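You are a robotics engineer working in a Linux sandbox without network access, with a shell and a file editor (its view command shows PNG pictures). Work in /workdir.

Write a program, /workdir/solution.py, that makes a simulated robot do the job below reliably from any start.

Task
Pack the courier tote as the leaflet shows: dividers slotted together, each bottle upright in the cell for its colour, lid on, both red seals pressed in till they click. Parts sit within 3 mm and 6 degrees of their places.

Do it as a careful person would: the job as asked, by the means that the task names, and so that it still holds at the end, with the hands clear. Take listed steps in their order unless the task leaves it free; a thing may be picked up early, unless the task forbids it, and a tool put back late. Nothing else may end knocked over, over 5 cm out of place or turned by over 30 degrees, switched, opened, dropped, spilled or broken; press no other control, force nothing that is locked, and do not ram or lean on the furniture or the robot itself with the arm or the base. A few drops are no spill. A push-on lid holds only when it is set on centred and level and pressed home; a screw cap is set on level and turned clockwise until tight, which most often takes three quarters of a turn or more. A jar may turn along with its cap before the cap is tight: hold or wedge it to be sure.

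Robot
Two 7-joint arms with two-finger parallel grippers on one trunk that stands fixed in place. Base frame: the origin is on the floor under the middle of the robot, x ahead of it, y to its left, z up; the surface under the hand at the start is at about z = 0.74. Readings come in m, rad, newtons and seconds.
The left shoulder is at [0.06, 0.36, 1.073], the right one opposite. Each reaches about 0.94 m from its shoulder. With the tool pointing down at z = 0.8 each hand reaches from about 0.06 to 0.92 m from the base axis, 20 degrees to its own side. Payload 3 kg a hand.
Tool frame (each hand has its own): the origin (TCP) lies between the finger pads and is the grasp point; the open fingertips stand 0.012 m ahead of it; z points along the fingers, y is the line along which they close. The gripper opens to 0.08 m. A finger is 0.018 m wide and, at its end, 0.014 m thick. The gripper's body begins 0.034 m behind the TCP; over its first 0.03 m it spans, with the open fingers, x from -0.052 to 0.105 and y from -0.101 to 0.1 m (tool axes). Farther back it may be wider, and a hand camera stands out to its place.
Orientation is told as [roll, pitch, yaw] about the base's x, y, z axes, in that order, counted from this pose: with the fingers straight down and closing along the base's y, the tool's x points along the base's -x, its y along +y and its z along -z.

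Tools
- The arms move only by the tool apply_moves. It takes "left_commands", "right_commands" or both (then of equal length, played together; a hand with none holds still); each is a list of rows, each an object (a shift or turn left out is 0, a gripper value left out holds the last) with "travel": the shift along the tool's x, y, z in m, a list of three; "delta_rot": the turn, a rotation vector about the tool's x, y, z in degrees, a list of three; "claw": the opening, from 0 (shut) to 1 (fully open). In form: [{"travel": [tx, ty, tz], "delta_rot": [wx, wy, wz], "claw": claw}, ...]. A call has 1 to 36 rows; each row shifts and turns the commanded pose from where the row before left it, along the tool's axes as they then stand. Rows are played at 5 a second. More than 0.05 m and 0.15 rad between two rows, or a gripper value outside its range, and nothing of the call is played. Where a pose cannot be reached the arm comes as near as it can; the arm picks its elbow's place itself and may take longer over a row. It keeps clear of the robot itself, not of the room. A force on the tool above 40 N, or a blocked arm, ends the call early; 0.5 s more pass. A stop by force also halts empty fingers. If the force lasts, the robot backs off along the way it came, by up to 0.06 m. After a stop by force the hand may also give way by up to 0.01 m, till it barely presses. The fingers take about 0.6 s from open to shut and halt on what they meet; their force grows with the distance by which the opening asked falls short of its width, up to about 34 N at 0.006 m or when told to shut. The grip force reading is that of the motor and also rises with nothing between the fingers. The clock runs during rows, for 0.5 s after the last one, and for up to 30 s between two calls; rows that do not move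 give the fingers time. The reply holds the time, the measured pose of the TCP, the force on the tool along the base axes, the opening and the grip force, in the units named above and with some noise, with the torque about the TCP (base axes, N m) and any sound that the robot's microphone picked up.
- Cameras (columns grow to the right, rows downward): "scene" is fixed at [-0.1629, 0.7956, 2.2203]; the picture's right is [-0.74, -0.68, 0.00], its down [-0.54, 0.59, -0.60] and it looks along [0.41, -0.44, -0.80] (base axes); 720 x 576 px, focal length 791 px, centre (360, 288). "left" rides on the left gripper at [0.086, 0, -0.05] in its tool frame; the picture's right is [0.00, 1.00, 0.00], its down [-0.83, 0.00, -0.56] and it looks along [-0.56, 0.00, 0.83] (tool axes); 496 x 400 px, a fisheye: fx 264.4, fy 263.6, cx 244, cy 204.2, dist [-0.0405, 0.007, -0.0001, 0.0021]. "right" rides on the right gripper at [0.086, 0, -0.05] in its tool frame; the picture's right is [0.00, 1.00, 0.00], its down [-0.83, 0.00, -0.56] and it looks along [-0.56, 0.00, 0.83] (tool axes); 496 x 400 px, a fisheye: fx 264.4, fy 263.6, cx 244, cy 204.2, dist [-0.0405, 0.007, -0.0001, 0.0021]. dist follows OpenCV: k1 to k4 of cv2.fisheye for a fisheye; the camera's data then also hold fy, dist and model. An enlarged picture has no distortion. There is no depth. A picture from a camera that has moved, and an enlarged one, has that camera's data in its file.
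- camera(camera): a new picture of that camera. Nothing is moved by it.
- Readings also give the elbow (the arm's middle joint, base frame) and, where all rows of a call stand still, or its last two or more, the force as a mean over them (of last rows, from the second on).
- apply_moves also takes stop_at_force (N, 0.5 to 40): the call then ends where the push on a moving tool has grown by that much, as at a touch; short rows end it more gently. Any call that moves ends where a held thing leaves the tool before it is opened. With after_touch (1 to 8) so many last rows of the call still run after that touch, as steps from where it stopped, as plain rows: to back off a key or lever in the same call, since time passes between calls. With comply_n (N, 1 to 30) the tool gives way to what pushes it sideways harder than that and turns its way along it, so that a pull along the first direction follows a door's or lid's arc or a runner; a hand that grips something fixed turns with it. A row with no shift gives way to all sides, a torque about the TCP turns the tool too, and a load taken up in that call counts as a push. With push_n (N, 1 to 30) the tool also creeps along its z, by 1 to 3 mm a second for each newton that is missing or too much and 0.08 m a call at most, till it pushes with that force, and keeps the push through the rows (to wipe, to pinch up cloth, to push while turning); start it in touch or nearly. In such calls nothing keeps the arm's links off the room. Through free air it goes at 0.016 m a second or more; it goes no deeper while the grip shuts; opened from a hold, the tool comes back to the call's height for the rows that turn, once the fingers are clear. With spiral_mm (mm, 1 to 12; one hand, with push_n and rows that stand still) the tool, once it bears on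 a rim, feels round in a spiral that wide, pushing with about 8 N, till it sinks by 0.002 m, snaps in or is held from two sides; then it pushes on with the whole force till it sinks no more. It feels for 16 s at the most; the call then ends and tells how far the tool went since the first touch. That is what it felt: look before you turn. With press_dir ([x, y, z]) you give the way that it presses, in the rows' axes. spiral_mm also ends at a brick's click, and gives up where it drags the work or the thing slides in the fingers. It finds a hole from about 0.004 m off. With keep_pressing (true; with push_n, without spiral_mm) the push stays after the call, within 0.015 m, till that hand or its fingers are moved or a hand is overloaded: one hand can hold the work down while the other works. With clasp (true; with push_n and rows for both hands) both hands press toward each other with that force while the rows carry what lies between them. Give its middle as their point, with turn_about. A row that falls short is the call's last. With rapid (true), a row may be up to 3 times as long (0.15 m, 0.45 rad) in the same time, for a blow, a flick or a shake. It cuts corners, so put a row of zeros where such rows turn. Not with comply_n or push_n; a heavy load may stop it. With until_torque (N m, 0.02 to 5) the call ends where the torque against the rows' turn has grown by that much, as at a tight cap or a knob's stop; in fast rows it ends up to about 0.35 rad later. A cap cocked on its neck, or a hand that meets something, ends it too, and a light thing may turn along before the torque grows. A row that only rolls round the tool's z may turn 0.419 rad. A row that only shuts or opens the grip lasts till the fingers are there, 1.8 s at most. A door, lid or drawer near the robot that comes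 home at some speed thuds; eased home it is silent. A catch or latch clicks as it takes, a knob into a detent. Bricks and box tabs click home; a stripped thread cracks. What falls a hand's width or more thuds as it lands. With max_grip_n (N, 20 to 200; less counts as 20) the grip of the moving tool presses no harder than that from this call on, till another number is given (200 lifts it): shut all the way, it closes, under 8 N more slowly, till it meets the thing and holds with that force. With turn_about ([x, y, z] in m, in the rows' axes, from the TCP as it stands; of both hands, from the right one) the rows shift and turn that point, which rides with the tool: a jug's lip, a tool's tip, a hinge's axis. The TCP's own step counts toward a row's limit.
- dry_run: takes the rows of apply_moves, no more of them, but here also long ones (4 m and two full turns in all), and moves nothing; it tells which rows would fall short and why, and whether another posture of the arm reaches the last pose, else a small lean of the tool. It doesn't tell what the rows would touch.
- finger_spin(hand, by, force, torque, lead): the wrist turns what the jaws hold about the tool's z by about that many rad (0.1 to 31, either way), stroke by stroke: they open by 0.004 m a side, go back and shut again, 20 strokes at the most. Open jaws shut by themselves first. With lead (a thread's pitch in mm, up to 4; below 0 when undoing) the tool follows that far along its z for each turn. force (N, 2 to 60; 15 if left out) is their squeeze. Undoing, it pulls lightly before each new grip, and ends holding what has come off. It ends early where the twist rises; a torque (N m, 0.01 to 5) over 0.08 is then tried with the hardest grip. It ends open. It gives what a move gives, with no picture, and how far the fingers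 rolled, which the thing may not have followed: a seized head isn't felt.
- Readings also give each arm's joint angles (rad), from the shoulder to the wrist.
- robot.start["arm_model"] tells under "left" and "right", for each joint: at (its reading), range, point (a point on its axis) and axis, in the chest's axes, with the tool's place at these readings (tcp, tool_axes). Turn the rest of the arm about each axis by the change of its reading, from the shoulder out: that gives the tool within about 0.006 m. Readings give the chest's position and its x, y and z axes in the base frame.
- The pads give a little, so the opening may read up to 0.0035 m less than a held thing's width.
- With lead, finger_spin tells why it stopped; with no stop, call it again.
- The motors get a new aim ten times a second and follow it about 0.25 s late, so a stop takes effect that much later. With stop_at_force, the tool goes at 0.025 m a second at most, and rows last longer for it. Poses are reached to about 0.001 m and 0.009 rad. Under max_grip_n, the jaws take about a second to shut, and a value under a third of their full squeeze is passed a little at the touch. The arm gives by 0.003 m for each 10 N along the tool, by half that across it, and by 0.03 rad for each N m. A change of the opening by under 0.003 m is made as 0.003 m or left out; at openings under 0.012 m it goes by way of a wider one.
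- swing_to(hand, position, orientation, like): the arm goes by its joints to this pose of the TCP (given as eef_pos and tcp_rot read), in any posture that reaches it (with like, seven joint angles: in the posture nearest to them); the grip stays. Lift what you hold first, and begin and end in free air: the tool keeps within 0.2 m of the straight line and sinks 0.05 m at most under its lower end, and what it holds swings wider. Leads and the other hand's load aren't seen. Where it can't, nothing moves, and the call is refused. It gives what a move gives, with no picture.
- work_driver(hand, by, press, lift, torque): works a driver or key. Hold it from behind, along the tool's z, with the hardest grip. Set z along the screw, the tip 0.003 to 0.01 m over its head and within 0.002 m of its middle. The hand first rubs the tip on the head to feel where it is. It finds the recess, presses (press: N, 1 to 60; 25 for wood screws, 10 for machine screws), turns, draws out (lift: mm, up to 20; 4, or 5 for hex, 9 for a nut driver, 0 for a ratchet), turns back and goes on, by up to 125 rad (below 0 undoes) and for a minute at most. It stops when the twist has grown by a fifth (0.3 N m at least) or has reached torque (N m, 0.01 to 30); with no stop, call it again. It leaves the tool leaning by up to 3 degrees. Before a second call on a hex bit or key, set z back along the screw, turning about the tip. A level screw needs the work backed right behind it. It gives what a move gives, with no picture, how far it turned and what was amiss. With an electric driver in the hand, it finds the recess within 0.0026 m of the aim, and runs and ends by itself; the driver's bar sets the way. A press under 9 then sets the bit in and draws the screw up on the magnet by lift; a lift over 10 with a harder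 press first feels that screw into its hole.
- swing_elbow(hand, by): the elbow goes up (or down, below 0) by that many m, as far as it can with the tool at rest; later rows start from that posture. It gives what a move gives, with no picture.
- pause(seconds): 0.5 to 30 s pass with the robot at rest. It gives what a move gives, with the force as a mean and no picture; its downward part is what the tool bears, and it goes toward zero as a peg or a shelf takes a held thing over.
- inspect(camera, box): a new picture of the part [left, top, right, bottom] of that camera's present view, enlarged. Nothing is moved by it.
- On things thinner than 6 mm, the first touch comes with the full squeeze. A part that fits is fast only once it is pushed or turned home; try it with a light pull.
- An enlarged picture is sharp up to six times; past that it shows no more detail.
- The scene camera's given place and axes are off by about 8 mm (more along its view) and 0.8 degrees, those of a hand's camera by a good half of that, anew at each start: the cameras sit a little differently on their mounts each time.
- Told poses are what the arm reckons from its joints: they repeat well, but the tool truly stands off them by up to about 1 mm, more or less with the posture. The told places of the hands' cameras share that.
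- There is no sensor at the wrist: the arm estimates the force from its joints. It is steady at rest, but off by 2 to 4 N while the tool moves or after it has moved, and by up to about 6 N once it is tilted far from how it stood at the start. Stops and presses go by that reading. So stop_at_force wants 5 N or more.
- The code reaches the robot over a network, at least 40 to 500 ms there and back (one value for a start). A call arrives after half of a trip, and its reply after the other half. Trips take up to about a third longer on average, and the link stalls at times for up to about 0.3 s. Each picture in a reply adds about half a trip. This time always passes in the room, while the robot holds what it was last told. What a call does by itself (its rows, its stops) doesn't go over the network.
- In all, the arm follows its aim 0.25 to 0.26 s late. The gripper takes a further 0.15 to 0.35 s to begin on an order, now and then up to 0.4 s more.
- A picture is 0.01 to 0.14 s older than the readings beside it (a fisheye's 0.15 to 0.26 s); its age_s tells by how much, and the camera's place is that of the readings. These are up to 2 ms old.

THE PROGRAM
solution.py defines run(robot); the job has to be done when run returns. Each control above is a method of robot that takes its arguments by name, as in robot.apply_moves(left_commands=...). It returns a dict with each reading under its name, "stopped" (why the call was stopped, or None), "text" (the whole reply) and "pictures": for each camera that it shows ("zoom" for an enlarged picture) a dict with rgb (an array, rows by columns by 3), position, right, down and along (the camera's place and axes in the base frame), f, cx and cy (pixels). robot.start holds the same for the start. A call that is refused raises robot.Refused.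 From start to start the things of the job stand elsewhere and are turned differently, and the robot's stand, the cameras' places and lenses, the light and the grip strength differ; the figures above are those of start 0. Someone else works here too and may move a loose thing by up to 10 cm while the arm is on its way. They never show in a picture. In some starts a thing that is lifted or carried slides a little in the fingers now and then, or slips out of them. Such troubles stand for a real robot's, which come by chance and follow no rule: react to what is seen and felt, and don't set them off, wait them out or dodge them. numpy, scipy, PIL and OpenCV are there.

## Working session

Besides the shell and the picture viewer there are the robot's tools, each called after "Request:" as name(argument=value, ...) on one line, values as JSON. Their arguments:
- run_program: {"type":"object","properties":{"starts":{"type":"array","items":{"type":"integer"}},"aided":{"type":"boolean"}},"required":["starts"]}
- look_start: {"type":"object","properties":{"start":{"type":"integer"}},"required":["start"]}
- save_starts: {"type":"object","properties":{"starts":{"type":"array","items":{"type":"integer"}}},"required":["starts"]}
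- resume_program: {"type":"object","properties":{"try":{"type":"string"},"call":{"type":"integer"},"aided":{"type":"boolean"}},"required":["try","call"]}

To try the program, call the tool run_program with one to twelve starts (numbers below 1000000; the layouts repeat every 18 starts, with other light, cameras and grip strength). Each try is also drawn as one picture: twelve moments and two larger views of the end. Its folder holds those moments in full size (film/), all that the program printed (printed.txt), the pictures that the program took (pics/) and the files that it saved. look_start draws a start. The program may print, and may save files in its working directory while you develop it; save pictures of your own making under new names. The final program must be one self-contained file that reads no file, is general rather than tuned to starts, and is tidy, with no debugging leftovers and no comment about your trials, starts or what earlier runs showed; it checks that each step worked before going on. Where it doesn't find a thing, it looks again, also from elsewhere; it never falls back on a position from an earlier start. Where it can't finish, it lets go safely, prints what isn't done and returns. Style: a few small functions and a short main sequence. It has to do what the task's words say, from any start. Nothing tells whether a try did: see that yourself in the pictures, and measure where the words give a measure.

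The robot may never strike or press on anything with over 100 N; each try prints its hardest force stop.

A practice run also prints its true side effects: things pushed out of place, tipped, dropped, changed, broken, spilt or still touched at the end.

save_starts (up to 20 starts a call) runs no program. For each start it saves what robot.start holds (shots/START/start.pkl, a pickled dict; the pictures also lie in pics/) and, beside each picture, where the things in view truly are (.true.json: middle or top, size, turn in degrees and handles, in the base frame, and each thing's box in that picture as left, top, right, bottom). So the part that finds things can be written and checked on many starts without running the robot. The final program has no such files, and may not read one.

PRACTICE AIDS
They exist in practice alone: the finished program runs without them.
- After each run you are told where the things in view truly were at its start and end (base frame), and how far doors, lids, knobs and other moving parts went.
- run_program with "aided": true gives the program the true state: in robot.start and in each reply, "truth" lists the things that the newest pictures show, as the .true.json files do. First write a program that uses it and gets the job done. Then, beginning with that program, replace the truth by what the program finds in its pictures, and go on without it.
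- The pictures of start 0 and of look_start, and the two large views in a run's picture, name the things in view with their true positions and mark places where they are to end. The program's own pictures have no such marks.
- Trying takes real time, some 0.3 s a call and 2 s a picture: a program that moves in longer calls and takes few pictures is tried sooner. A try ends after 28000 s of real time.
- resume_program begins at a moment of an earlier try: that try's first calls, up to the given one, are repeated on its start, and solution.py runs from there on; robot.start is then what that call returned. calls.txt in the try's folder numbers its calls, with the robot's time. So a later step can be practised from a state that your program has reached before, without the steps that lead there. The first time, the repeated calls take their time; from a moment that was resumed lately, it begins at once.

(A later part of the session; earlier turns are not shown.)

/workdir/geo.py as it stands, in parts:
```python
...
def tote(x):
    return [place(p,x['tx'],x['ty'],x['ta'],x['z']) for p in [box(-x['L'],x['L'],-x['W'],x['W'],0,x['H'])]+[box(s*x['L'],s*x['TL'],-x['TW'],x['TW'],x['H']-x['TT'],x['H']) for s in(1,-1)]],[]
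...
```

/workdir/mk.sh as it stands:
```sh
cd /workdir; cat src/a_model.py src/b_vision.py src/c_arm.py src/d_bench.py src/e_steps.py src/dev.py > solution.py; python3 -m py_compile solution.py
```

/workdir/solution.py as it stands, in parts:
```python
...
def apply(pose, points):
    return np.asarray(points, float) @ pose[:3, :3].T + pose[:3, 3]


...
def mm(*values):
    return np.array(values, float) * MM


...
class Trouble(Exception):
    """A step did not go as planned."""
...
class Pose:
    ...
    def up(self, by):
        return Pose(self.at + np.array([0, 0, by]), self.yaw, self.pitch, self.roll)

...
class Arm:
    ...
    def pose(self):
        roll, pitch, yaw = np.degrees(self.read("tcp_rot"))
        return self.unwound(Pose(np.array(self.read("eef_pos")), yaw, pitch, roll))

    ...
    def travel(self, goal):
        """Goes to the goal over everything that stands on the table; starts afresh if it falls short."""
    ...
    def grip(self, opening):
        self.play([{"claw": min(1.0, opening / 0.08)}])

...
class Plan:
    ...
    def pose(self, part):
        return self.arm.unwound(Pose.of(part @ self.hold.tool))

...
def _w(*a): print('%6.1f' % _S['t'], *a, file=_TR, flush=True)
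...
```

```bash
cd /workdir && cat src/d_bench.py
```

```text
# ------------------------------------------------------------------ what stands where

SURVEY = {"right": [(0.52, -0.3), (0.78, -0.3), (0.52, -0.02)], "left": [(0.52, 0.3), (0.78, 0.34), (0.76, 0.06)]}
AROUND_TOTE = mm((0, 70, 0), (140, 0, 0), (0, -70, 0), (-140, 0, 0))
MAP_STEP = 4 * MM
MAP_X, MAP_Y = np.meshgrid(*[np.arange(low, high, MAP_STEP) for low, high in WORK_AREA])


@lru_cache
def hand_points(opening):
    """Points on the hand's skin (tool frame), and the margin that each stands for."""
    points, margins = [], []
    for k, piece in enumerate(hand_pieces(opening)):
        low, high, step = piece.min(0), piece.max(0), (4 if k < 6 else 9) * MM
        cloud = np.array(list(product(*[np.linspace(a, b, int((b - a) / step) + 2) for a, b in zip(low, high)])))
        points.append(cloud[(np.isclose(cloud, low) | np.isclose(cloud, high)).any(1)])
        margins.append(np.full(len(points[-1]), 0 if k < 6 else 3 * MM))
    return np.vstack(points), np.concatenate(margins)


def columns(thing):
    """Each solid piece of the thing as its top and the half-planes that bound its plan."""
    for piece in thing.shape.solid or thing.shape.pieces:
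        points = apply(thing.pose, piece)
        yield points[:, 2].max(), ConvexHull(points[:, :2]).equations


def gaps(thing, points):
    """How far those points lie outside the thing's plan."""
    return np.min([(points[:, :2] @ sides[:, :2].T + sides[:, 2]).max(1) for _, sides in columns(thing)], axis=0)


def racked(rack, slot):
    shape = LONG_DIVIDER if slot == RACK_SLOTS[0] else SHORT_DIVIDER
    return Thing(shape, rack.pose @ frame(mm(slot, 0, RACK_FLOOR), 90))


class Bench:
    """What is known about the table and the parts on it."""

    def __init__(self, robot):
        self.left, self.right = self.arms = Arm(robot, "left"), Arm(robot, "right")
        self.left.other, self.right.other = self.right, self.left
        self.tote, self.loose, self.slots = None, [], list(RACK_SLOTS)
        self.seats = []             # the packed parts, posed in the tote's frame
        self.plan = None            # the plan that was chosen last
        self.held = None            # the plan for the part that is in a hand
        self.failures = []          # the arms and poses at which plans went wrong
        self.calibrated = self.surveyed = False
        self.back, self.room = np.full(len(MAP_Y), WORK_AREA[0][1]), None

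    def of(self, shape):
        return [thing for thing in self.loose if thing.shape is shape]

    def packed(self, *shapes):
        return [replace(part, pose=self.tote.pose @ part.pose) for part in self.seats
                if part.shape in shapes or not shapes]

    def pack(self, shape, seat):
        self.seats.append(Thing(shape, seat))
        at = self.packed()[-1].at
        self.loose = [thing for thing in self.loose if np.linalg.norm(thing.at - at) > 0.02]

    def note_failure(self):
        plan, self.plan, self.surveyed = self.plan, None, False
        if plan and (plan is not self.held or plan.holds()):
            self.failures.append((plan.arm, plan.pose(plan.goal if plan is self.held else plan.start)))

    def failures_at(self, arm, pose):
        changes = [pose.numbers() - where.numbers() for who, where in self.failures if who is arm]
        return sum(np.linalg.norm(change[:3]) < 0.02 and np.linalg.norm(change[3:]) < 20 for change in changes)

    def arm_over(self, at):
        """The arm that is best placed to work straight down on that point, and its pose there."""
        options = [(arm, Pose(at, arm.middle_yaw(at) + 45 * arm.side)) for arm in self.arms]
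        return min(options, key=lambda o: max(o[0].stretch(o[1]), 0.66) + 0.02 * o[0].parked)

    def survey(self, yaw):
        views, zooms = self.overview(yaw)
        self.find_tote(views)
        if not self.calibrated:
            self.calibrate(views)
        self.take_stock(views)
        self.map_table(views)
        haunts = [(shape, lift) for lift in (0, RIM - LID_LIP + LID_TOP, 20) for shape in (SEAL, UPENDED)]
        self.loose += self.search([[zoom] for zoom in zooms], 2, *haunts, sure=0.7, aloft=ON_TABLE)
        self.surveyed = True

    def overview(self, yaw):
        """Views from over each part of the table, and enlarged ones of whatever might be a seal."""
        views, zooms, spotted = [], [], []
        for arm in self.arms[::-1]:
            poses = [arm.viewpoint(np.array([x, y, TABLE]), yaw * arm.side, 0.4, 10) for x, y in SURVEY[arm.name]]
            if self.seats:
                poses.append(arm.viewpoint(self.tote.at, yaw * arm.side, 0.36, 0, 26))
                poses += [arm.viewpoint(at, heading(self.tote.at - at) + yaw, 0.3, 15, 5)
                          for at in apply(self.tote.pose, AROUND_TOTE) if at[1] * arm.side > 0]
            for pose in filter(None, poses):
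                arm.travel(pose)
                if arm.opening() < 0.07:
                    arm.grip(0.08)
                views.append(arm.look())
                zooms += [arm.look([spot], 35 * MM) for spot in self.red_spots(views[-1], spotted)]
        return views, zooms

    @staticmethod
    def red_spots(view, spotted):
        """The view's red patches, each only as long as it hasn't been enlarged from two sides."""
        for spot in spots(view, SEAL):
            if np.linalg.norm(view.local(spot)) < 0.6 and sum(np.linalg.norm(spot - s) < 0.03 for s in spotted) < 2:
                spotted.append(spot)
                yield spot

    def find_tote(self, views):
        """Finds the tote, by its lid once that is on; its x axis points to the left at first and keeps its sense."""
        if not self.calibrated:
            found = [tote for view in views for tote in detect([view], TOTE, spread=(0.03, 0.03, 0.01, 0, 0, 0.3))]
        elif self.packed(LID):
            found = detect(views, LID, lift=RIM - LID_LIP)
        else:
            found = detect(views, TOTE) + [fit(replace(self.tote), views)]
        best = max(found, key=lambda thing: thing.seen, default=None)
        if best is None or best.seen < SURE:
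            raise Trouble("the tote is not to be seen")
        former = self.tote.yaw if self.calibrated else 90
        self.tote = Thing(TOTE, frame([*best.at[:2], TABLE], former + wrap(2 * (best.yaw - former)) / 2))

    def calibrate(self, views):
        """Finds, by the tote, how each camera sits on its hand."""
        top = self.tote.at + mm(0, 0, RIM)
        for arm in self.arms[::-1]:
            arm.mount, close = np.zeros(6), []
            for turn, height, pitch in ((100, 0.23, 0), (35, 0.3, 15), (-35, 0.2, 0), (-100, 0.25, 0), (0, 0.22, -20)):
                pose = arm.viewpoint(top, arm.middle_yaw(top) + turn * arm.side, height, pitch)
                if pose:
                    arm.travel(pose)
                    close.append(arm.look(self.tote.corners()))
            fit(self.tote, close, calibrate=True)
            fit(self.tote, close + [view for view in views if view.arm is arm], 4 * MM, calibrate=True)
            if min(match_edges(view, self.tote, 1.5 * MM)[1] for view in close) < SURE:
                raise Trouble("the views of the tote do not agree")
        self.calibrated = True

    def search(self, groups, count, *haunts, sure=SURE, aloft=ASKEW):
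        """The loose parts of a kind that there are so many of, from groups of views that are read together.

        Each haunt is a shape and a height (mm) at which such a part may rest, the likeliest first.
        """
        packed, found = self.packed(haunts[0][0]), []
        for shape, lift in haunts:
            if len(found) + len(packed) < count:
                found += [thing for views in groups
                          for thing in detect(views, shape, count, lift, aloft if lift else ON_TABLE)
                          if thing.seen > sure and self.possible(thing, found, packed)]
                found = distinct(found, 0.03)
        return found[:count - len(packed)]

    def possible(self, thing, found, packed):
        """Whether the thing is none of those others, nor a picture on a leaflet, nor inside the rack."""
        middle = thing.middle
        return (all(gaps(thing, other.middle[None])[0] > 8 * MM for other in found)
                and all(gaps(rack, middle[None])[0] > 0 or middle[2] > TABLE + 0.02 for rack in self.of(RACK))
                and all(np.linalg.norm((middle - part.middle)[:2]) > 0.02 for part in packed)
                and middle[0] < np.interp(middle[1], MAP_Y[:, 0], self.back) + 0.02)

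    def take_stock(self, views):
        """Lists the larger parts that are still to be packed, also those that have fallen somewhere."""
        self.loose = []
        self.loose += self.search([views], 1, (RACK, 0))
        self.loose += [racked(rack, slot) for rack in self.of(RACK) for slot in self.slots]
        self.loose += self.search([views], 1, (LID, 0), (LID, 10), (LID, 95), (LID, 50))
        for colour, bottle in BOTTLES.items():
            fallen = [(FALLEN[colour], lift) for lift in (0, 15, 70, 95, 40)]
            self.loose += self.search([views], 2, (bottle, 0), fallen[0], (CAPS[colour], 0), *fallen[1:])
            for thing in self.of(bottle) + self.of(CAPS[colour]):
                inside = (np.abs(apply(np.linalg.inv(self.tote.pose), thing.at)[:2]) < mm(101, 51)).all()
                thing.shape, thing.at[2] = bottle, TABLE + FLOOR * MM * inside

    def map_table(self, views):
        """Maps the leaflets' foot line, and the distance to anything unknown."""
        table = np.dstack([MAP_X, MAP_Y, np.full(MAP_X.shape, TABLE)])
        known = np.uint8(np.any([view.sample(view.mask("wood"), table) > 0.9 for view in views], axis=0))
        for thing in self.loose + [self.tote]:
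            cells = (thing.corners()[:, :2] - [MAP_X[0, 0], MAP_Y[0, 0]]) / MAP_STEP
            plan = cv2.fillConvexPoly(np.zeros_like(known), cv2.convexHull(np.int32(cells)), 1)
            known |= cv2.dilate(plan, np.ones((5, 5)))
        hidden = cv2.blur(np.float32(known == 0), (26, 1), anchor=(0, 0)) > 0.9
        self.back = minimum_filter1d(np.where(hidden & (MAP_X > 0.7), MAP_X, WORK_AREA[0][1]).min(1), 9)
        self.room = cv2.distanceTransform(known, cv2.DIST_L2, 3) * MAP_STEP

    def room_at(self, points, without=None):
        """How far those points of the table are from anything that stands on it."""
        cells = (points[:, :2] - [MAP_X[0, 0], MAP_Y[0, 0]]) / MAP_STEP
        return np.min([map_coordinates(self.room, cells.T[::-1], order=0)]
                      + [gaps(thing, points) for thing in self.loose + [self.tote] if thing is not without], axis=0)

    def free_places(self):
        """Places on the table with nothing around them, the roomiest first."""
        x, y = MAP_X[::12, ::12].ravel(), MAP_Y[::12, ::12].ravel()
        room = self.room_at(np.c_[x, y])
        rating = np.minimum(room, 0.15) - 0.25 * np.hypot(x - 0.55, y)
        return [np.array([x[k], y[k], TABLE]) for k in np.argsort(-rating) if room[k] > 0.06 and x[k] > 0.38]

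    def clearance(self, arm, pose, hand, obstacles):
        """How far the hand at that pose, and on its way down to it, stays from everything."""
        points = np.vstack([apply(pose.tool(), hand[0]), arm.wrist(pose)])
        margins = np.r_[hand[1], [57 * MM] * 4]
        heights = points[:, 2] - margins
        if heights.min() < TABLE + 0.9 * MM:
            return -1.0
        leaning = np.interp(points[:, 1], MAP_Y[:, 0], self.back) + 0.6 * (heights - TABLE)
        least = (leaning - points[:, 0] - margins).min()
        for top, sides in obstacles:
            low = heights < top + 0.9 * MM
            if low.any():
                least = min(least, ((points[low, :2] @ sides[:, :2].T + sides[:, 2]).max(1) - margins[low]).min())
        return least


# ------------------------------------------------------------------ choosing a grasp

@dataclass(eq=False)
class Hold:
    """A way to hold a part: the tool in the part's frame, and the openings that go with it."""
    tool: np.ndarray
    width: float
    spare: float                # added to the width on the way to the part
    slack: float                # added to it to let go
    cost: float = 0.0


@dataclass
class Plan:
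    arm: Arm
    thing: Thing
    hold: Hold
    start: np.ndarray           # the part's pose, or one that looks the same
    goal: np.ndarray
    score: float
    guide: Thing = None         # what the part stands in, and is found by

    def pose(self, part):
        return self.arm.unwound(Pose.of(part @ self.hold.tool))

    def holds(self):
        return 0.6 * self.hold.width - MM < self.arm.opening() < self.hold.width + 4 * MM


def alike(pose, symmetry):
    return [pose @ frame(yaw=yaw) for yaw in range(0, 360, symmetry or 15)]


def standing(thing, pose):
    """The poses in which the thing would rest just as in that one."""
    return alike(pose, thing.shape.symmetry) if abs(pose[2, 2]) > 0.9 else [pose]


def best_pose(bench, arm, hold, parts, hand, obstacles, enough):
    """Of those poses of a part, the one at which the arm has most room and ease, with its score."""
    rated = []
    for part in parts:
        pose = arm.unwound(Pose.of(part @ hold.tool))
        if arm.reaches(pose) and arm.reaches(pose.at_least(CRUISE)):
            room = bench.clearance(arm, pose, hand, obstacles)
            cost = arm.strain(pose) + bench.failures_at(arm, pose) ** 2
            if room > 0.15 * enough:
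                rated.append((2 * np.sqrt(min(room / enough, 1.0)) + 10 * min(room, 0.02) - cost, part))
    return max(rated, key=lambda pair: pair[0], default=None)


def plans(bench, thing, holds, goals, enough=12 * MM):
    """The ways to bring the thing to one of the goals, best first."""
    others = [other for other in bench.loose + bench.packed() + [bench.tote] if other is not thing]
    obstacles = [column for other in others for column in columns(other)]
    starts = standing(thing, thing.pose)
    found = []
    for hold in holds:
        hands = hand_points(hold.width + hold.spare), hand_points(hold.width + hold.slack)
        for arm in bench.arms:
            start = best_pose(bench, arm, hold, starts, hands[0], obstacles, max(enough, hold.spare - 2 * MM))
            goal = start and best_pose(bench, arm, hold, goals, hands[1], obstacles, enough)
            if goal:
                found.append(Plan(arm, thing, hold, start[1], goal[1], start[0] + goal[0] - hold.cost - 0.3 * arm.parked))
    return sorted(found, key=lambda plan: -plan.score)


def holding(at, yaw=0.0, pitch=0.0, shift=(0, 0, 0)):
    """The tool in a part's frame, turned about that point and then shifted along its own axes (mm)."""
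    return Pose(mm(*at), yaw, pitch).tool() @ frame(mm(*shift))


def pinching(height, yaw, pitch):
    """The tool with its pads over a part's middle and their lowest corner that high (mm)."""
    half = 9 * (np.cos(np.radians(pitch)) + abs(np.sin(np.radians(pitch))))
    return holding((0, 0, height + half), yaw, pitch, (0, 0, -3))


DIVIDER_HOLDS = [Hold(holding((0, 0, DIVIDER_HEIGHT - 3)), 3 * MM, 18 * MM, 12 * MM)]
BOTTLE_HOLDS = [Hold(holding((0, 0, BOTTLE_HEIGHT - 6), 0, pitch, (off, 0, -8)), 22 * MM, 14 * MM, 2 * MM,
                     abs(pitch) / 20 + abs(off) / 15) for pitch in (0, -10, 10, -18, 20) for off in (0, -5, 5)]
CELL_HOLDS = [replace(hold, spare=4 * MM) for hold in BOTTLE_HOLDS]
FALLEN_HOLDS = [Hold(np.linalg.inv(FALLEN["pink"].rest) @ holding((-36, 0, 19), 180, pitch, (0, 0, -3)), 22 * MM,
                     spare * MM, 10 * MM, abs(pitch - 45) / 20 - spare / 30) for pitch in (35, 45, 55) for spare in (6, 14)]
FALLEN_LIFTS = [Hold(np.linalg.inv(FALLEN["pink"].rest) @ holding((middle, 0, 19), yaw + skew, pitch, (0, 0, -3)),
                     (width + abs(skew) / 2.5) * MM, spare * MM, 8 * MM, (abs(pitch) + abs(skew) - spare) / 30)
                for middle, width in ((0, 38), (25, 38), (-35, 22)) for yaw in (0, 180) for pitch in (-20, 0, 20, 40)
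                for skew, spare in ((0, 5), (0, 14), (-22, 6), (22, 6))]
LID_HOLDS = [Hold(pinching(LID_TOP + 2, yaw, pitch), width * MM, 10 * MM, 10 * MM, abs(pitch) / 25 + yaw / 200)
             for yaw, width in ((0, 14), (90, 70)) for pitch in (-12, -6, 0, 4, 8, 12, 18, 23, 27, 32)]
SEAL_HOLDS = [Hold(np.linalg.inv(SEAL.rest) @ pinching(1.5, 180, pitch), 16 * MM, 12 * MM, 10 * MM,
                   abs(pitch - 42) / 15) for pitch in (36, 42)]
UPENDED_LIFTS = [Hold(np.linalg.inv(UPENDED.rest) @ pinching(2.5, 0, pitch), 16 * MM, 12 * MM, 10 * MM)
                 for pitch in (42, 20, 0, -18)]
SEAL_LIFTS = [Hold(np.linalg.inv(SEAL.rest) @ frame(mm(middle, 0, 0)) @ pinching(1.5, yaw + skew, pitch),
                   width * MM, 12 * MM, 10 * MM, abs(pitch) / 30 + abs(skew) / 30 + middle / 10)
              for yaws, middle, width, skews in (((0, 180), 0, 16, (0, -15, 15)), ((0, 180), 0, 22, (-30, 30, -45, 45)),
                                                 ((90, 270), 10, 36, (0, -15, 15)))
              for yaw in yaws for skew in skews for pitch in (-18, -9, 0, 15, 30, 42)]
```

```bash
cd /workdir && cat src/e_steps.py
```

```text
# ------------------------------------------------------------------ picking and placing

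def measure(thing, views):
    """Finds the thing again in close views; returns the motion from where it was thought to be."""
    again = fit(replace(thing), views, 8 * MM)
    note('measure', thing, again)
    if min(match_edges(view, again, 3 * MM)[1] for view in views) < SURE:
        raise Trouble(f"the {thing.shape.name} is not where it was")
    change = again.pose @ np.linalg.inv(thing.pose)
    thing.pose = again.pose
    return change


def examine(arm, thing, like):
    """A close view of the whole thing, with the hand held much like that."""
    corners = thing.corners()
    top = np.r_[thing.middle[:2], corners[:, 2].max()]
    height = max(0.15 + 0.3 * np.ptp(corners, axis=0).max(), CRUISE - 0.02 - top[2])
    pose = arm.viewpoint(top, like.yaw, height, like.pitch)
    if pose is None:
        raise Trouble(f"the {arm.name} camera can't get close enough")
    if arm.wound_up():
        arm.park()
    arm.travel(pose)
    return arm.look(corners)


def choose(bench, things, holds, goals, enough=12 * MM):
    """The best plan for any of those things that its arm can follow."""
    options = [plan for thing in things for plan in plans(bench, thing, holds, goals, enough)]
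    for plan in sorted(options, key=lambda plan: -plan.score)[:8]:
        start, goal = plan.pose(plan.start), plan.pose(plan.goal)
        note('plan', plan, start, goal)
        if plan.arm.can_follow(via_cruise(plan.arm.pose(), start) + via_cruise(start, goal)):
            bench.plan = plan
            return plan
    return None


def arrange(bench, things, holds, goals, enough=12 * MM, lifts=None):
    """A plan for one of the things; if there is no fair one, one of them is first set down at a better place."""
    if not things:
        raise Trouble("the part is not to be seen")
    plan = choose(bench, [thing for thing in things if thing.spread is not ASKEW], holds, goals, enough)
    for thing in things:
        if plan is None or plan.score < 0.5:
            places = (frame(at, yaw) @ thing.shape.rest for at in bench.free_places()[:12]
                      for yaw in range(0, 360 if thing.shape.symmetry else 1, 45))
            good = islice((place for place in places if any(
                plan.score > 2.5 for plan in plans(bench, replace(thing, pose=place), holds, goals, enough))), 12)
            aside = choose(bench, [thing], lifts or holds, [pose for place in good for pose in standing(thing, place)])
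            if aside:
                pick(bench, aside)
                set_down(bench, aside)
                plan = choose(bench, [thing], holds, goals, enough)
    if plan is None and lifts and not pull_tote(bench, things[0]) and things[0].shape.symmetry:
        shove(bench, things[0])
    if plan is None:
        raise Trouble(f"no hand can bring the {things[0].shape.name} to its place")
    return plan


def pull_tote(bench, thing):
    """Draws the tote away from a thing that lies close by it; tells whether there was any use in that."""
    ground = apply(bench.tote.pose, mm(*product(np.linspace(-101, 101, 21), np.linspace(-51, 51, 11), [0])))
    shifts = [apply(frame(yaw=yaw), [length, 0, 0]) for length in np.arange(0.04, 0.13, 0.02) for yaw in range(0, 360, 10)]
    free = [shift for shift in shifts if all(bench.room_at(ground + share * shift, bench.tote).min() > 0.01 * share
                                             for share in (0.25, 0.5, 0.75, 1))]
    shift = max(free, key=lambda shift: min(gaps(thing, ground + shift).min(), 0.07), default=np.zeros(3))
    if not gaps(thing, ground).min() < min(0.05, gaps(thing, ground + shift).min() - 0.02):
        return False
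    at, opening = (mm(0, 0, RIM + 17), 26 * MM) if bench.packed(LID) else (mm(0, 49.75, RIM - 1), 14 * MM)
    arm, _ = bench.arm_over(bench.tote.at + mm(0, 0, RIM))
    pose = min((arm.unwound(Pose(apply(side, at), heading(side[:3, 0]))) for side in alike(bench.tote.pose, 180)),
               key=arm.strain)
    arm.travel(pose.up(0.06))
    arm.grip(opening)
    if not arm.feel(pose):
        arm.grip(0)
        arm.feel(replace(arm.pose(), at=pose.at + shift), force=20)
        note('pulled', shift, arm.pose().at - pose.at, arm.opening(), arm.read('wrist_force'))
        arm.grip(opening)
    return True


def shove(bench, thing):
    """Pushes a lying thing with the shut fingers toward where there is more room to take hold of it."""
    middle, radius = np.r_[thing.middle[:2], TABLE], thing.shape.rest[2, 3]
    ways = [apply(frame(yaw=yaw), [1, 0, 0]) for yaw in range(0, 360, 15)]
    rooms = [bench.room_at(middle + np.outer([0.05, 0.1], way), thing) for way in ways]
    for way, room in sorted(zip(ways, rooms), key=lambda pair: -pair[1].sum()):
        line = middle - np.outer(np.arange(0, 0.1, 2 * MM), way)
        behind = np.linalg.inv(thing.pose) @ frame(line[np.argmax(gaps(thing, line) > 0.02)], heading(way))
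        holds = [Hold(behind @ pinching(radius / MM / 2, yaw, pitch), 0, 0, 0, abs(pitch) / 30)
                 for yaw in range(0, 360, 30) for pitch in (-25, -12, 0, 12, 25, 40)]
        plan = room.min() > radius and choose(bench, [thing], holds, [frame(0.1 * way) @ thing.pose])
        if plan:
            plan.arm.travel(plan.pose(plan.start).up(0.12))
            plan.arm.grip(0)
            if not plan.arm.feel(plan.pose(plan.start)):
                plan.arm.feel(plan.pose(plan.goal))
            note('shoved', plan.arm.pose().at - plan.pose(plan.goal).at)
            return


def grasp(bench, plan, guide=None):
    """Takes hold of the planned thing, which may be found by a guide that it stands in."""
    arm, hold, thing = plan.arm, plan.hold, plan.thing
    views = [examine(arm, guide or thing, plan.pose(plan.start))]
    plan.start = measure(guide or thing, views) @ plan.start
    arm.move(plan.pose(plan.start).up(0.07), opening=hold.width + hold.spare)
    blocked = arm.feel(plan.pose(plan.start).up(28 * MM), step=10 * MM)
    if not blocked and not guide:
        plan.start = measure(thing, views + [arm.look(thing.corners())]) @ plan.start
    if blocked or arm.feel(plan.pose(plan.start).up(8 * MM)) or arm.feel(plan.pose(plan.start)):
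        raise Trouble(f"the hand met something on its way to the {thing.shape.name}")
    arm.grip(0)
    if not plan.holds():
        arm.grip(hold.width + hold.spare)
        raise Trouble(f"the fingers missed the {thing.shape.name}")
    off = np.linalg.inv(plan.start @ hold.tool) @ arm.tool()    # the pads centre the thing along their y
    plan.hold = replace(hold, tool=hold.tool @ frame(off[:3, 3] * [1, 0, 1], pitch=np.degrees(off[0, 2])))
    bench.loose.remove(thing)
    bench.held, plan.guide = plan, guide
    note('gripped', plan)


def pick(bench, plan, guide=None):
    grasp(bench, plan, guide)
    arm = plan.arm
    if arm.feel(arm.pose().up(18 * MM), force=15) or arm.move(arm.pose().at_least(CRUISE)):
        raise Trouble(f"the {plan.thing.shape.name} is caught")


def bring(plan, height, into=None):
    """Carries what is held over its place, and looks again at what it is to go into."""
    arm = plan.arm
    arm.travel(plan.pose(plan.goal).up(height))
    if into:
        view = arm.look(into.corners())
        view.hide(arm.tool() @ np.linalg.inv(plan.hold.tool), plan.thing.shape.pieces)
        plan.goal = measure(into, [view]) @ plan.goal
    note('brought', plan)


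def lower(plan, stages):
    """Goes down in stages (mm over the goal), setting the hand right at each; returns how high it ended."""
    arm, goal = plan.arm, plan.pose(plan.goal)
    for height in stages:
        if not plan.holds():
            raise Trouble("the part slipped out of the fingers")
        if arm.feel(goal.up(height * MM), step=(5 if height > 2 else 1.5) * MM):
            break
    note('lowered', arm, goal)
    return arm.pose().at[2] - goal.at[2]


def let_go(bench, plan):
    arm = plan.arm
    arm.grip(plan.hold.width + plan.hold.slack)
    plan.thing.pose, plan.thing.spread, bench.held = plan.goal, ON_TABLE, None
    bench.loose.append(plan.thing)
    if arm.feel(arm.pose().up(22 * MM)):
        raise Trouble("the hand caught on something")


def set_down(bench, plan, into=None):
    bring(plan, 0.125 if into else 0.05, into)
    lower(plan, (25, 4, -1))
    let_go(bench, plan)


def put_back(bench):
    """Returns what a hand still holds to where it was taken from."""
    plan = bench.held
    if plan and plan.holds():
        plan.goal = plan.start
        set_down(bench, plan, plan.guide)
    bench.held = None


def put_aside(bench):
    """Sets what a hand still holds on a free part of the table."""
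    for at in bench.free_places()[:1] if bench.held else ():
        bench.held.start[:2, 3], bench.held.guide = at[:2], None
        put_back(bench)


def touch(bench, top, over=5 * MM):
    """Sets the shut fingers lightly on a point; returns the arm, and how much higher they came to rest."""
    arm, goal = bench.arm_over(top + mm(0, 0, 12))
    arm.travel(goal.up(over + 0.04))
    arm.grip(0)
    if not arm.feel(goal.up(over)):
        arm.feel(goal.up(-5 * MM), 8, 1.5 * MM)
    note('pressed', arm, goal)
    return arm, arm.pose().at[2] - goal.at[2]


def push(arm, force):
    """Presses on with that force; tells whether something clicked."""
    arm.play([{}] * 4, push_n=force)
    note('pushed', force, arm.pose().at, arm.read('wrist_force'))
    return any(sound in arm.reading["text"] for sound in ("snap", "click"))


# ------------------------------------------------------------------ the job

def pack_divider(bench, slot, x):
    shape, yaw, short = (LONG_DIVIDER, 0, 8) if slot == RACK_SLOTS[0] else (SHORT_DIVIDER, 90, 17)
    seat = frame(mm(x, 0, FLOOR), yaw)
    if slot in bench.slots:
        if not bench.of(RACK):
            raise Trouble("the rack is not to be seen")
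        rack = bench.of(RACK)[0]
        divider = min(bench.of(shape), key=lambda thing: np.linalg.norm(thing.at - racked(rack, slot).at))
        divider.pose = racked(rack, slot).pose
        plan = choose(bench, [divider], DIVIDER_HOLDS, alike(bench.tote.pose @ seat @ frame(mm(0, 0, short)), 180))
        if plan is None:
            raise Trouble("no hand can bring the divider to the tote")
        pick(bench, plan, rack)
        bring(plan, 0.125, bench.tote)
        if lower(plan, (102 - short, 82 - short, 67 - short, 6, 0)) > 6 * MM:
            raise Trouble("the divider did not go in")
        bench.slots.remove(slot)
        let_go(bench, plan)
    if abs(touch(bench, apply(bench.tote.pose @ seat, mm(0, 0, DIVIDER_HEIGHT)), 18 * MM)[1]) > 2.5 * MM:
        raise Trouble("the divider does not sit at its height")
    bench.pack(shape, seat)


def stand_up(bench, bottles):
    goals = [pose for at in bench.free_places()[:8] for pose in alike(frame(at), 30)]
    plan = arrange(bench, bottles, FALLEN_HOLDS, goals, lifts=FALLEN_LIFTS)
    pick(bench, plan)
    set_down(bench, plan)
    plan.thing.shape = BOTTLES[plan.thing.shape.colour]


def off_centre(bench, bottle, seat):
    """The shift that would bring a bottle in the tote to its seat."""
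    arm, pose = bench.arm_over(bench.tote.at + mm(0, 0, RIM))
    view = examine(arm, bench.tote, pose)
    cap = Thing(CAPS[bottle.shape.colour], measure(bench.tote, [view]) @ bottle.pose)
    measure(cap, [view])
    bottle.pose = cap.pose
    note('off_centre', np.round(1000 * ((bench.tote.pose @ seat)[:3, 3] - bottle.at), 1))
    return (bench.tote.pose @ seat)[:3, 3] - bottle.at


def centre(bench, bottle, seat):
    """Shifts a bottle to the middle of its cell, unless it stands there or the fingers have no room."""
    for _ in range(3):
        shift = off_centre(bench, bottle, seat)
        plan = np.linalg.norm(shift) > 2 * MM and choose(bench, [bottle], CELL_HOLDS, alike(bottle.pose, 0), 4 * MM)
        if not plan:
            return
        grasp(bench, plan, bench.tote)
        plan.goal = frame(shift) @ plan.start
        plan.arm.feel(plan.arm.pose().up(3 * MM))
        lower(plan, (3, -3))
        let_go(bench, plan)


def next_cell(bench):
    """The first empty cell; but one whose bottle lies hemmed in waits until the others are out of the way."""
    empty = [(colour, seat) for colour, seat in CELLS if not any(part.pose is seat for part in bench.seats)]
    for colour, seat in empty:
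        lifts = (plan for bottle in bench.of(FALLEN[colour]) for plan in plans(bench, bottle, FALLEN_LIFTS, [bottle.pose]))
        if bench.of(BOTTLES[colour]) or any(plan.score > 3.5 for plan in lifts):
            return colour, seat
    return empty[0]


def pack_bottle(bench):
    for bottle in [thing for thing in bench.loose if thing.shape in FALLEN.values() and thing.middle[2] > TABLE + 0.05]:
        stand_up(bench, [bottle])
    colour, seat = next_cell(bench)
    note('cell', colour, seat[:2, 3])
    if not bench.of(BOTTLES[colour]):
        stand_up(bench, bench.of(FALLEN[colour]))
    bottle = next((thing for thing in bench.of(BOTTLES[colour]) if thing.at[2] > TABLE + 2 * MM), None)
    if bottle is None or np.linalg.norm(off_centre(bench, bottle, seat)) > 0.02:
        things, holds = ([bottle], CELL_HOLDS) if bottle else (bench.of(BOTTLES[colour]), BOTTLE_HOLDS)
        plan = arrange(bench, things, holds, alike(bench.tote.pose @ seat, 0), 4 * MM)
        pick(bench, plan, bottle and bench.tote)
        bring(plan, 0.115, bench.tote)
        if lower(plan, (100, 65, 26, 12, 3, -3)) > 12 * MM:
            raise Trouble("the bottle did not go in")
        let_go(bench, plan)
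        bottle = plan.thing
    centre(bench, bottle, seat)
    bench.pack(bottle.shape, seat)


def close_lid(bench):
    seat = frame(mm(0, 0, RIM - LID_LIP))
    plan = arrange(bench, bench.of(LID), LID_HOLDS, alike(bench.tote.pose @ seat, 180))
    plan.goal = measure(bench.tote, [examine(plan.arm, bench.tote, plan.pose(plan.goal))]) @ plan.goal
    pick(bench, plan)
    bring(plan, 0.05)
    if not -2 * MM < lower(plan, (25, 10, 3, -4)) < 14 * MM:
        raise Trouble("the lid did not come to lie on the tote")
    let_go(bench, plan)
    handle = apply(plan.goal, mm(0, 0, HANDLE_TOP))
    arm, _ = touch(bench, handle, 10 * MM)
    push(arm, 15)
    if abs(arm.pose().at[2] - 12 * MM - handle[2]) > 2 * MM:
        raise Trouble("the lid is not seated")
    bench.pack(LID, seat)


def find_lid(bench, arm, yaw):
    """Measures the closed tote by its lid; returns the view and the motion from where it was thought to be."""
    lid = bench.packed(LID)[0]
    view = examine(arm, lid, Pose(lid.at, yaw))
    change = measure(lid, [view])
    bench.tote.pose = change @ bench.tote.pose
    return view, change


def allow_for_slide(plan):
    """Looks at the seal in the hand, and shifts its goal if it has slid across its pin."""
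    arm, held = plan.arm, plan.arm.tool() @ np.linalg.inv(plan.hold.tool)
    tries = [Thing(replace(SEAL, colour="glossy red"), frame(mm(0, 0, -sunk)) @ held, spread=UNTURNED)
             for sunk in (0, 3, 6, 9)]
    view = arm.look(tries[1].corners(), 10 * MM)
    seal = max((fit(guess, [view], 4 * MM) for guess in tries), key=lambda thing: thing.seen)
    ahead = apply(frame(yaw=arm.pose().yaw), [1, 0, 0])
    slide = (seal.at - held[:3, 3]) @ ahead
    note('slide', np.round(slide * 1000, 1), np.round((seal.at - held[:3, 3]) * 1000, 1), seal.seen)
    if seal.seen < 0.8:
        raise Trouble("the seal has turned in the fingers")
    if abs(slide) > 2.2 * MM:
        plan.goal = frame(-slide * ahead) @ plan.goal


def lay_down(bench, seals):
    """Tilts a seal that stands on its head so far that it topples onto its side."""
    goals = [frame(at + mm(0, 0, 11), yaw, 120) for at in bench.free_places()[:8] for yaw in range(0, 360, 45)]
    plan = arrange(bench, seals, UPENDED_LIFTS[:1], goals, lifts=UPENDED_LIFTS)
    pick(bench, plan)
    set_down(bench, plan)


def insert_seal(bench, seat):
    if bench.of(UPENDED):
        lay_down(bench, bench.of(UPENDED))
        bench.survey(0)
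    goals = alike(bench.tote.pose @ seat @ frame(mm(0, 0, 8)), 0)
    plan = arrange(bench, bench.of(SEAL), SEAL_HOLDS, goals, 6 * MM, SEAL_LIFTS)
    arm = plan.arm
    plan.goal = find_lid(bench, arm, plan.pose(plan.goal).yaw)[1] @ plan.goal
    pick(bench, plan)
    bring(plan, 0.04)
    allow_for_slide(plan)
    if lower(plan, (26, 15, 0)) > 6 * MM:
        raise Trouble("the seal did not go in")
    let_go(bench, plan)


def press_seal(bench, x):
    seat = frame(mm(x, 0, RIM - LID_LIP + LID_TOP + 8))
    for inserted in (False, True):
        arm, pose = bench.arm_over(bench.tote.at + mm(0, 0, RIM))
        view, _ = find_lid(bench, arm, pose.yaw)
        head = apply(bench.tote.pose @ seat, mm(0, 0, 8))
        if view.sample(view.mask("glossy red"), head[None, None]) > 0.5:
            break
        if inserted:
            raise Trouble("the seal is not in its hole")
        insert_seal(bench, seat)
    arm, height = touch(bench, head, 14 * MM)
    if height < -3 * MM or not any(push(arm, force) for force in (22, 26, 30)):
        raise Trouble("the seal did not click")
    bench.pack(SEAL, seat)


def steps():
    """The leaflet's steps in their order, each as its name, its function and its arguments."""
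    for slot, x in zip(RACK_SLOTS, (0, -PITCH, 0, PITCH)):
        yield "divider", pack_divider, (slot, x)
    for _ in CELLS:
        yield "bottle", pack_bottle, ()
    yield "lid", close_lid, ()
    for x in (HOLE_X, -HOLE_X):
        yield "seal", press_seal, (x,)


def persist(bench, step, arguments, troubles):
    """Does a step; after each mishap the hands are freed and the table is surveyed anew, from another side."""
    for yaw in (0, 0, 30, -30, 15, -15) * 2:
        try:
            if not bench.surveyed:
                put_back(bench)
                bench.survey(yaw)
                note('stock', [(t.shape.name, np.round(t.middle, 3).tolist(), round(float(t.seen), 2)) for t in bench.loose])
            note('step', step.__name__, arguments)
            step(bench, *arguments)
            return True
        except troubles as trouble:
            print(f"Starting this step over: {trouble}.")
            note('NOTE', trouble)
            note('trouble', bench)
            bench.note_failure()
    return False


def run(robot):
    bench, todo, troubles = Bench(robot), list(steps()), (Trouble, robot.Refused)
    while todo and persist(bench, *todo[0][1:], troubles):
        todo.pop(0)
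    for finish in (lambda: put_back(bench), lambda: put_aside(bench), bench.left.park, bench.right.park):
        with suppress(*troubles):
            finish()
    print("Not done: " + ", ".join(name for name, *_ in todo) if todo else "The tote is packed and sealed.")
```

```bash
cd /workdir && cat mkres.py x_seal.py; cat notes.py scan.py; sed -n 1,60p off.py
```

```text
# python3 mkres.py RUN_start steps_done [extra.py] : solution.py that resumes with that many steps packed
import sys,re,ast,os,pickle,numpy as np
from off import *
run,done=sys.argv[1],int(sys.argv[2]); L=rawlog(run); s=int(run.split('start')[1])
mounts={e['hand']:e['mount'].tolist() for e in L}; wood={e['hand']:e['wood'].tolist() for e in L if e['wood'] is not None}
m=[re.search(r'measure #\d+ tote (\[.*?\]) yaw (\S+)',l) for l in open('runs/'+run+'/trace.txt')]; m=[x for x in m if x][-1]
st=FR(s).start; lens={h:{k:v for k,v in next(e['pic'] for e in L if e['hand']==h and 'dist' in e['pic']).items() if k in('f','cx','cy')} for h in mounts}
os.system('sh mk.sh')
open('solution.py','a').write(f'''
_Bench=Bench; _steps=steps
def Bench(robot):
    robot.start=dict(robot.start, arm_model={ {h:{'point':st['arm_model'][h]['point']} for h in mounts} }, pictures={{h:dict(l,rgb=np.zeros((400,496,3))) for h,l in {lens}.items()}})
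    robot.start["chest position"]={list(st['chest position'])}
    for h,j in { {h:st[h+'_joint angles'] for h in mounts} }.items(): robot.start[h+'_joint angles']=j
    b=_Bench(robot); b.calibrated=True
    for a in b.arms: a.mount=np.array({mounts}[a.name]); a.wood=np.float32({wood}[a.name]); a.reading=robot.pause(seconds=0.5)
    b.tote=Thing(TOTE,frame(np.array({m[1]})/1000,{m[2]}))
    parts=[(LONG_DIVIDER,frame(mm(0,0,FLOOR)))]+[(SHORT_DIVIDER,frame(mm(x,0,FLOOR),90)) for x in(-50,0,50)]+[(BOTTLES[c],seat) for c,seat in CELLS]+[(LID,frame(mm(0,0,92)))]+[(SEAL,frame(mm(113,0,109)))]
    b.seats=[Thing(*p) for p in parts[:{done}]]; b.slots=list(RACK_SLOTS[{done}:])
    if '_prepare' in globals(): _prepare(b)
    return b
def steps(): return list(_steps())[{done}:]
'''+(open(sys.argv[3]).read() if len(sys.argv)>3 else ''))
_DROPS=[(-60,25,0.03),(0,66,0.05),(-100,-25,0.02),(-20,-12,0.04),(-135,0,0.05)]
_afs=allow_for_slide
def allow_for_slide(plan):
    if not _DROPS: return _afs(plan)
    x,y,h=_DROPS.pop(0); b=_B[0]; arm=plan.arm
    shift=apply(b.tote.pose,mm(x,y,0))-plan.goal[:3,3]; shift[2]=h-0.01
    arm.move(replace(arm.pose(),at=arm.pose().at+shift)); arm.grip(0.05); _w('##### dropped',x,y,h); b.plan=None
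    raise Trouble('test drop')
_B=[]
def _prepare(b): _B.append(b)
import sys,re,glob
# python3 notes.py RUN before [pattern-to-skip]
B=int(sys.argv[2]); skip=sys.argv[3] if len(sys.argv)>3 else 'xxxx'
for d in sorted(glob.glob('/workdir/runs/%s_start*'%sys.argv[1]),key=lambda s:int(s.split('start')[1])):
    L=[l.rstrip() for l in open(d+'/trace.txt')]; step=''; last=None
    for k,l in enumerate(L):
        if '=====' in l: step=l[13:]
        if 'NOTE' in l and not re.search(skip,l) and (step[8:],l[7:])!=last:
            last=(step[8:],l[7:]); print('##',d.split('start')[1],step,l[7:])
            for m in L[max(k-B,0):k]:
                if '=====' not in m and ' stock ' not in m: print('    ',re.sub(r'; the commanded.*|stopped: stopped| foot.*','',m)[:200])
import sys,re,glob,ast,numpy as np
for d in sorted(glob.glob('/workdir/runs/%s_start*'%sys.argv[1]),key=lambda s:int(s.split('start')[1])):
    print('##',d.split('/')[-1]); step=''; shown=''
    for l in open(d+'/trace.txt'):
        l=l.rstrip(); flag=False
        if '=====' in l: step=l[7:]; continue
        m=re.search(r'^\s*\S+ (gripped|lifted|brought).*expect (\[.*?\]) top (\S+) TRUE (.*?) (\[.*?\]) yaw (\S+) tilt (\S+) z (\[.*?\])',l)
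        if m:
            e=np.array(ast.literal_eval(m[2]));t=np.array(ast.literal_eval(m[5]));z=ast.literal_eval(m[8])
            dz=z[1]*1000-float(m[3]); 
            if np.linalg.norm((e-t)[:2])>2.2 or abs(dz)>1.6 or (float(m[7])>2 and 'seal' not in m[4]): flag=True; l='%s %s %s dxy %s dz %.1f tilt %s'%(l[:7],m[1],l.split()[2],np.round((t-e)[:2],1),dz,m[7])
        m=re.search(r'measure.*moved (\[.*?\]) \S+ seen (\S+)',l)
        if m and (np.linalg.norm(ast.literal_eval(m[1]))>4 or float(m[2])<0.55): flag=True
        if ' call ' in l and 'changed by as much' not in l: flag=True
        m=re.search(r'(lowered|pressed) off (\[.*?\])',l)
        if m and (np.abs(ast.literal_eval(m[2])).max()>1.7): flag=True
        if 'NOTE' in l: flag=True
        if flag:
            if shown!=step: print(' ',step); shown=step
            print('   ',l[:int(sys.argv[2]) if len(sys.argv)>2 else 150])
import pickle,glob,json,time,sys,os
exec(''.join(open('/workdir/src/'+f).read() for f in ('a_model.py','b_vision.py','c_arm.py','d_bench.py')))
class FA:
    def __init__(s,n): s.name=n; s.wood=None; s.mount=np.zeros(6)
    def tool(s): return s.t
    def opening(s): return s.o
def rawlog(d): return pickle.load(open(glob.glob('/workdir/runs/'+d+'/log.pkl')[0],'rb'))
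def mkview(e,a=None,n=0):
    if a is None: a=FA(e['hand']); a.mount=e['mount']; a.wood=e['wood']
    a.t,a.o=e['tool'],e['opening']
    v=View(dict(e['pic'],rgb=cv2.imdecode(e['pic']['rgb'],1)),a); v.tag=e['tag']; v.n=n; return v
def load(d,upto=None):
    arms={h:FA(h) for h in('left','right')}
    return [mkview(e,arms[e['hand']],n) for n,e in enumerate(rawlog(d)[:upto])],arms
PAL=np.uint8([[120,90,50],[200,200,200],[170,170,170],[0,0,255],[60,60,255],[255,0,0],[0,255,0],[255,160,0],[140,0,200],[160,40,200],[255,140,200]])
def draw(v,things=(),kinds=False,label=''):
    im=(PAL[v.kind] if kinds else np.uint8(255*(v.lens['rgb']/255)**0.8))[...,::-1].copy(); im[v.hidden>0]//=2
    for t in things:
        pts,px,n=outline(v,t); sh,f=find_edges(v,v.mask(t.shape.colour),px,n,4)
        for p,nn,s,ff in zip(px,n,sh,f):
            if np.abs(p).max()>2000: continue
            cv2.circle(im,tuple(np.int32(p*16)),12,(0,255,255) if ff else (0,0,255),-1,cv2.LINE_AA,4)
            if ff: cv2.line(im,tuple(np.int32(p*16)),tuple(np.int32((p+nn*s*10)*16)),(0,255,0),1,cv2.LINE_AA,4)
    cv2.putText(im,'%s %s %s'%(v.n,v.arm.name[0],label),(3,14),0,0.5,(255,255,255))
    return cv2.copyMakeBorder(im,0,496-im.shape[0],0,0,0)
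def sheet(ims,f='/workdir/v/a.png',cols=4,sc=1):
    ims=list(ims)
    while len(ims)%cols: ims.append(ims[0]*0)
    cv2.imwrite(f,cv2.resize(np.vstack([np.hstack(ims[k:k+cols]) for k in range(0,len(ims),cols)]),None,fx=sc,fy=sc,interpolation=cv2.INTER_AREA))
def truth(s):
    T={}
    for c in ['scene','left','right']:
        for t in json.load(open(f'/workdir/shots/{s%18}/pics/000_{c}.true.json'))['things']: T[(t['name'],tuple(t['centre']))]=t
    return list(T.values())
class FR:
    def __init__(s,st): s.start=pickle.load(open(f'/workdir/shots/{st%18}/start.pkl','rb'))
def rebench(run):
    s=int(run.split('start')[1]); L=rawlog(run); b=Bench(FR(s)); arms={h:FA(h) for h in('left','right')}
    n=next((k for k,e in enumerate(L) if e['tag']!='survey'),len(L)); vs=[mkview(e,arms[e['hand']],k) for k,e in enumerate(L[:n])]
    sv=[v for v in vs if 'dist' in v.lens][:6]
    b.find_tote(sv)
    for h in('right','left'):
        c=[v for v in vs if v.arm.name==h and 'dist' not in v.lens and v.n>sv[-1].n+NZ(vs,sv)]
        if c: fit(b.tote,c,calibrate=True)
        fit(b.tote,c+[v for v in sv if v.arm.name==h],reach=4*MM,calibrate=True)
    b.calibrated=True; b.take_stock(sv); b.map_table(sv); b.loose+=b.search([[v] for v in vs if 'dist' not in v.lens and v.n<sv[-1].n+1+NZ(vs,sv)],2,(SEAL,0),(SEAL,20),(SEAL,101)); b.cal=arms; return b,sv
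def mapim(b):
    im=np.uint8(b.room>0)[...,None]*np.uint8([60,100,140])
    for j,x in enumerate(b.back): im[j,min(int((x-MAP_X[0,0])/MAP_STEP),im.shape[1]-1)]=(0,0,255)
    for t in b.loose+[b.tote]:
        cv2.polylines(im,[cv2.convexHull(np.int32((t.corners()[:,:2]-[MAP_X[0,0],MAP_Y[0,0]])/MAP_STEP))],True,(0,255,0))
    return cv2.resize(im[::-1],None,fx=2,fy=2,interpolation=0)

def NZ(vs,sv): return sum(np.allclose(v.tool,sv[-1].tool) for v in vs if v.n>sv[-1].n)
def loadbench(path):
    L,S,room,back,slots=pickle.load(open(path,'rb')); b=Bench(FR(int(path.split('start')[1].split('/')[0])))
    def un(n,pose,seen,ask):
        k,_,c=n.partition(':'); return Thing(globals()[k][c] if c else globals()[k],pose,seen,ASKEW if ask else ON_TABLE)
    b.tote,*b.loose=[un(*t) for t in L]; b.seats=[un(*t) for t in S]; b.room,b.back,b.slots=room,back,slots; b.calibrated=True
    return b
```

```bash
cd /workdir && cp -r src /tmp/src_020 && cat > x_bottle.py <<'E'

_DROPS=[(10,62,0.0),(-40,12,0.0),(60,-50,0.01),(112,25,0.0)]
_bring=bring
def bring(plan,height,into=None):
    if not _DROPS or height!=0.115: return _bring(plan,height,into)
    x,y,h=_DROPS.pop(0); b=_B[0]; arm=plan.arm
    shift=apply(b.tote.pose,mm(x,y,0))-plan.goal[:3,3]; shift[2]=0
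    p=plan.pose(plan.goal).up(height+h); arm.travel(replace(p,at=p.at+shift)); arm.grip(0.05); _w('##### dropped',x,y,h); b.plan=None
    raise Trouble('test drop')
_B=[]
def _prepare(b): _B.append(b)
E
python3 mkres.py 015_start55 9 x_bottle.py && python3 -m py_compile solution.py && sed -n 318,324p runs/015_start55/calls.txt | cut -c1-200
```

```text
318 538.3 s apply_moves
319 542.9 s apply_moves
320 544.3 s pause
321 544.6 s inspect
322 545.9 s dry_run
323 548.7 s apply_moves
324 550.1 s pause
```

Request:
resume_program(try="015_start55", call=321, aided=true)

```text
start 55: the program ran to its end; ended at 1877 s after 847 calls; force stops 0; side effects: none; picture: runs/021_start55/film.png
truly, at the start (base frame, m): courier tote middle [0.608, -0.04, 0.789], turned 103.0 degrees; long divider middle [0.583, 0.222, 0.775], turned -105.0 degrees; short divider middle [0.455, 0.256, 0.775], turned -105.0 degrees; short divider middle [0.498, 0.245, 0.775], turned -105.0 degrees; short divider middle [0.54, 0.233, 0.775], turned -105.0 degrees; green bottle middle [0.817, -0.341, 0.783], turned 121.0 degrees; green bottle middle [0.783, -0.243, 0.783], turned 61.0 degrees; orange bottle middle [0.518, -0.376, 0.783], turned -9.0 degrees; orange bottle middle [0.602, -0.232, 0.783], turned 149.0 degrees; purple bottle middle [0.417, -0.283, 0.783], turned 61.0 degrees; purple bottle middle [0.439, 0.022, 0.783], turned 94.0 degrees; pink bottle middle [0.697, -0.253, 0.783], turned -97.0 degrees; pink bottle middle [0.349, -0.083, 0.783], turned -97.0 degrees; tote lid middle [0.755, -0.03, 0.753], turned -90.0 degrees; red seal middle [0.714, 0.333, 0.748], turned 172.0 degrees; red seal middle [0.745, 0.159, 0.748], turned -84.0 degrees
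truly, at the end (base frame, m): courier tote middle [0.609, -0.04, 0.789], turned 104.0 degrees; long divider middle [0.609, -0.04, 0.774], turned -76.0 degrees; short divider middle [0.597, 0.008, 0.774], turned -166.0 degrees; short divider middle [0.608, -0.04, 0.774], turned -166.0 degrees; short divider middle [0.62, -0.089, 0.774], turned -166.0 degrees; green bottle middle [0.566, 0.027, 0.787], turned -90.0 degrees; green bottle middle [0.649, -0.107, 0.787], turned -149.0 degrees; orange bottle middle [0.606, -0.082, 0.847], turned -85.0 degrees; orange bottle middle [0.639, -0.058, 0.787], turned 163.0 degrees; purple bottle middle [0.417, -0.283, 0.783], turned 61.0 degrees; purple bottle middle [0.628, -0.008, 0.787], turned 63.0 degrees; pink bottle middle [0.615, 0.039, 0.787], turned -38.0 degrees; pink bottle middle [0.349, -0.083, 0.783], turned -97.0 degrees; tote lid middle [0.755, -0.03, 0.753], turned -90.0 degrees; red seal middle [0.714, 0.333, 0.748], turned 172.0 degrees; red seal middle [0.745, 0.159, 0.748], turned -84.0 degrees
Starting this step over: test drop.
Starting this step over: test drop.
Starting this step over: the orange bottle is not where it was.
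Starting this step over: the orange bottle is not where it was.
Starting this step over: the orange bottle is not where it was.
Starting this step over: the orange bottle is not where it was.
Starting this step over: the orange bottle is not where it was.
Starting this step over: the orange bottle is not where it was.
Starting this step over: the orange bottle is not where it was.
Starting this step over: the orange bottle is not where it was.
Starting this step over: the orange bottle is not where it was.
Starting this step over: the orange bottle is not where it was.
Not done: bottle, bottle, bottle, lid, seal, seal
sim 1876 s, cpu 261 s, 847 calls, 406 views
```

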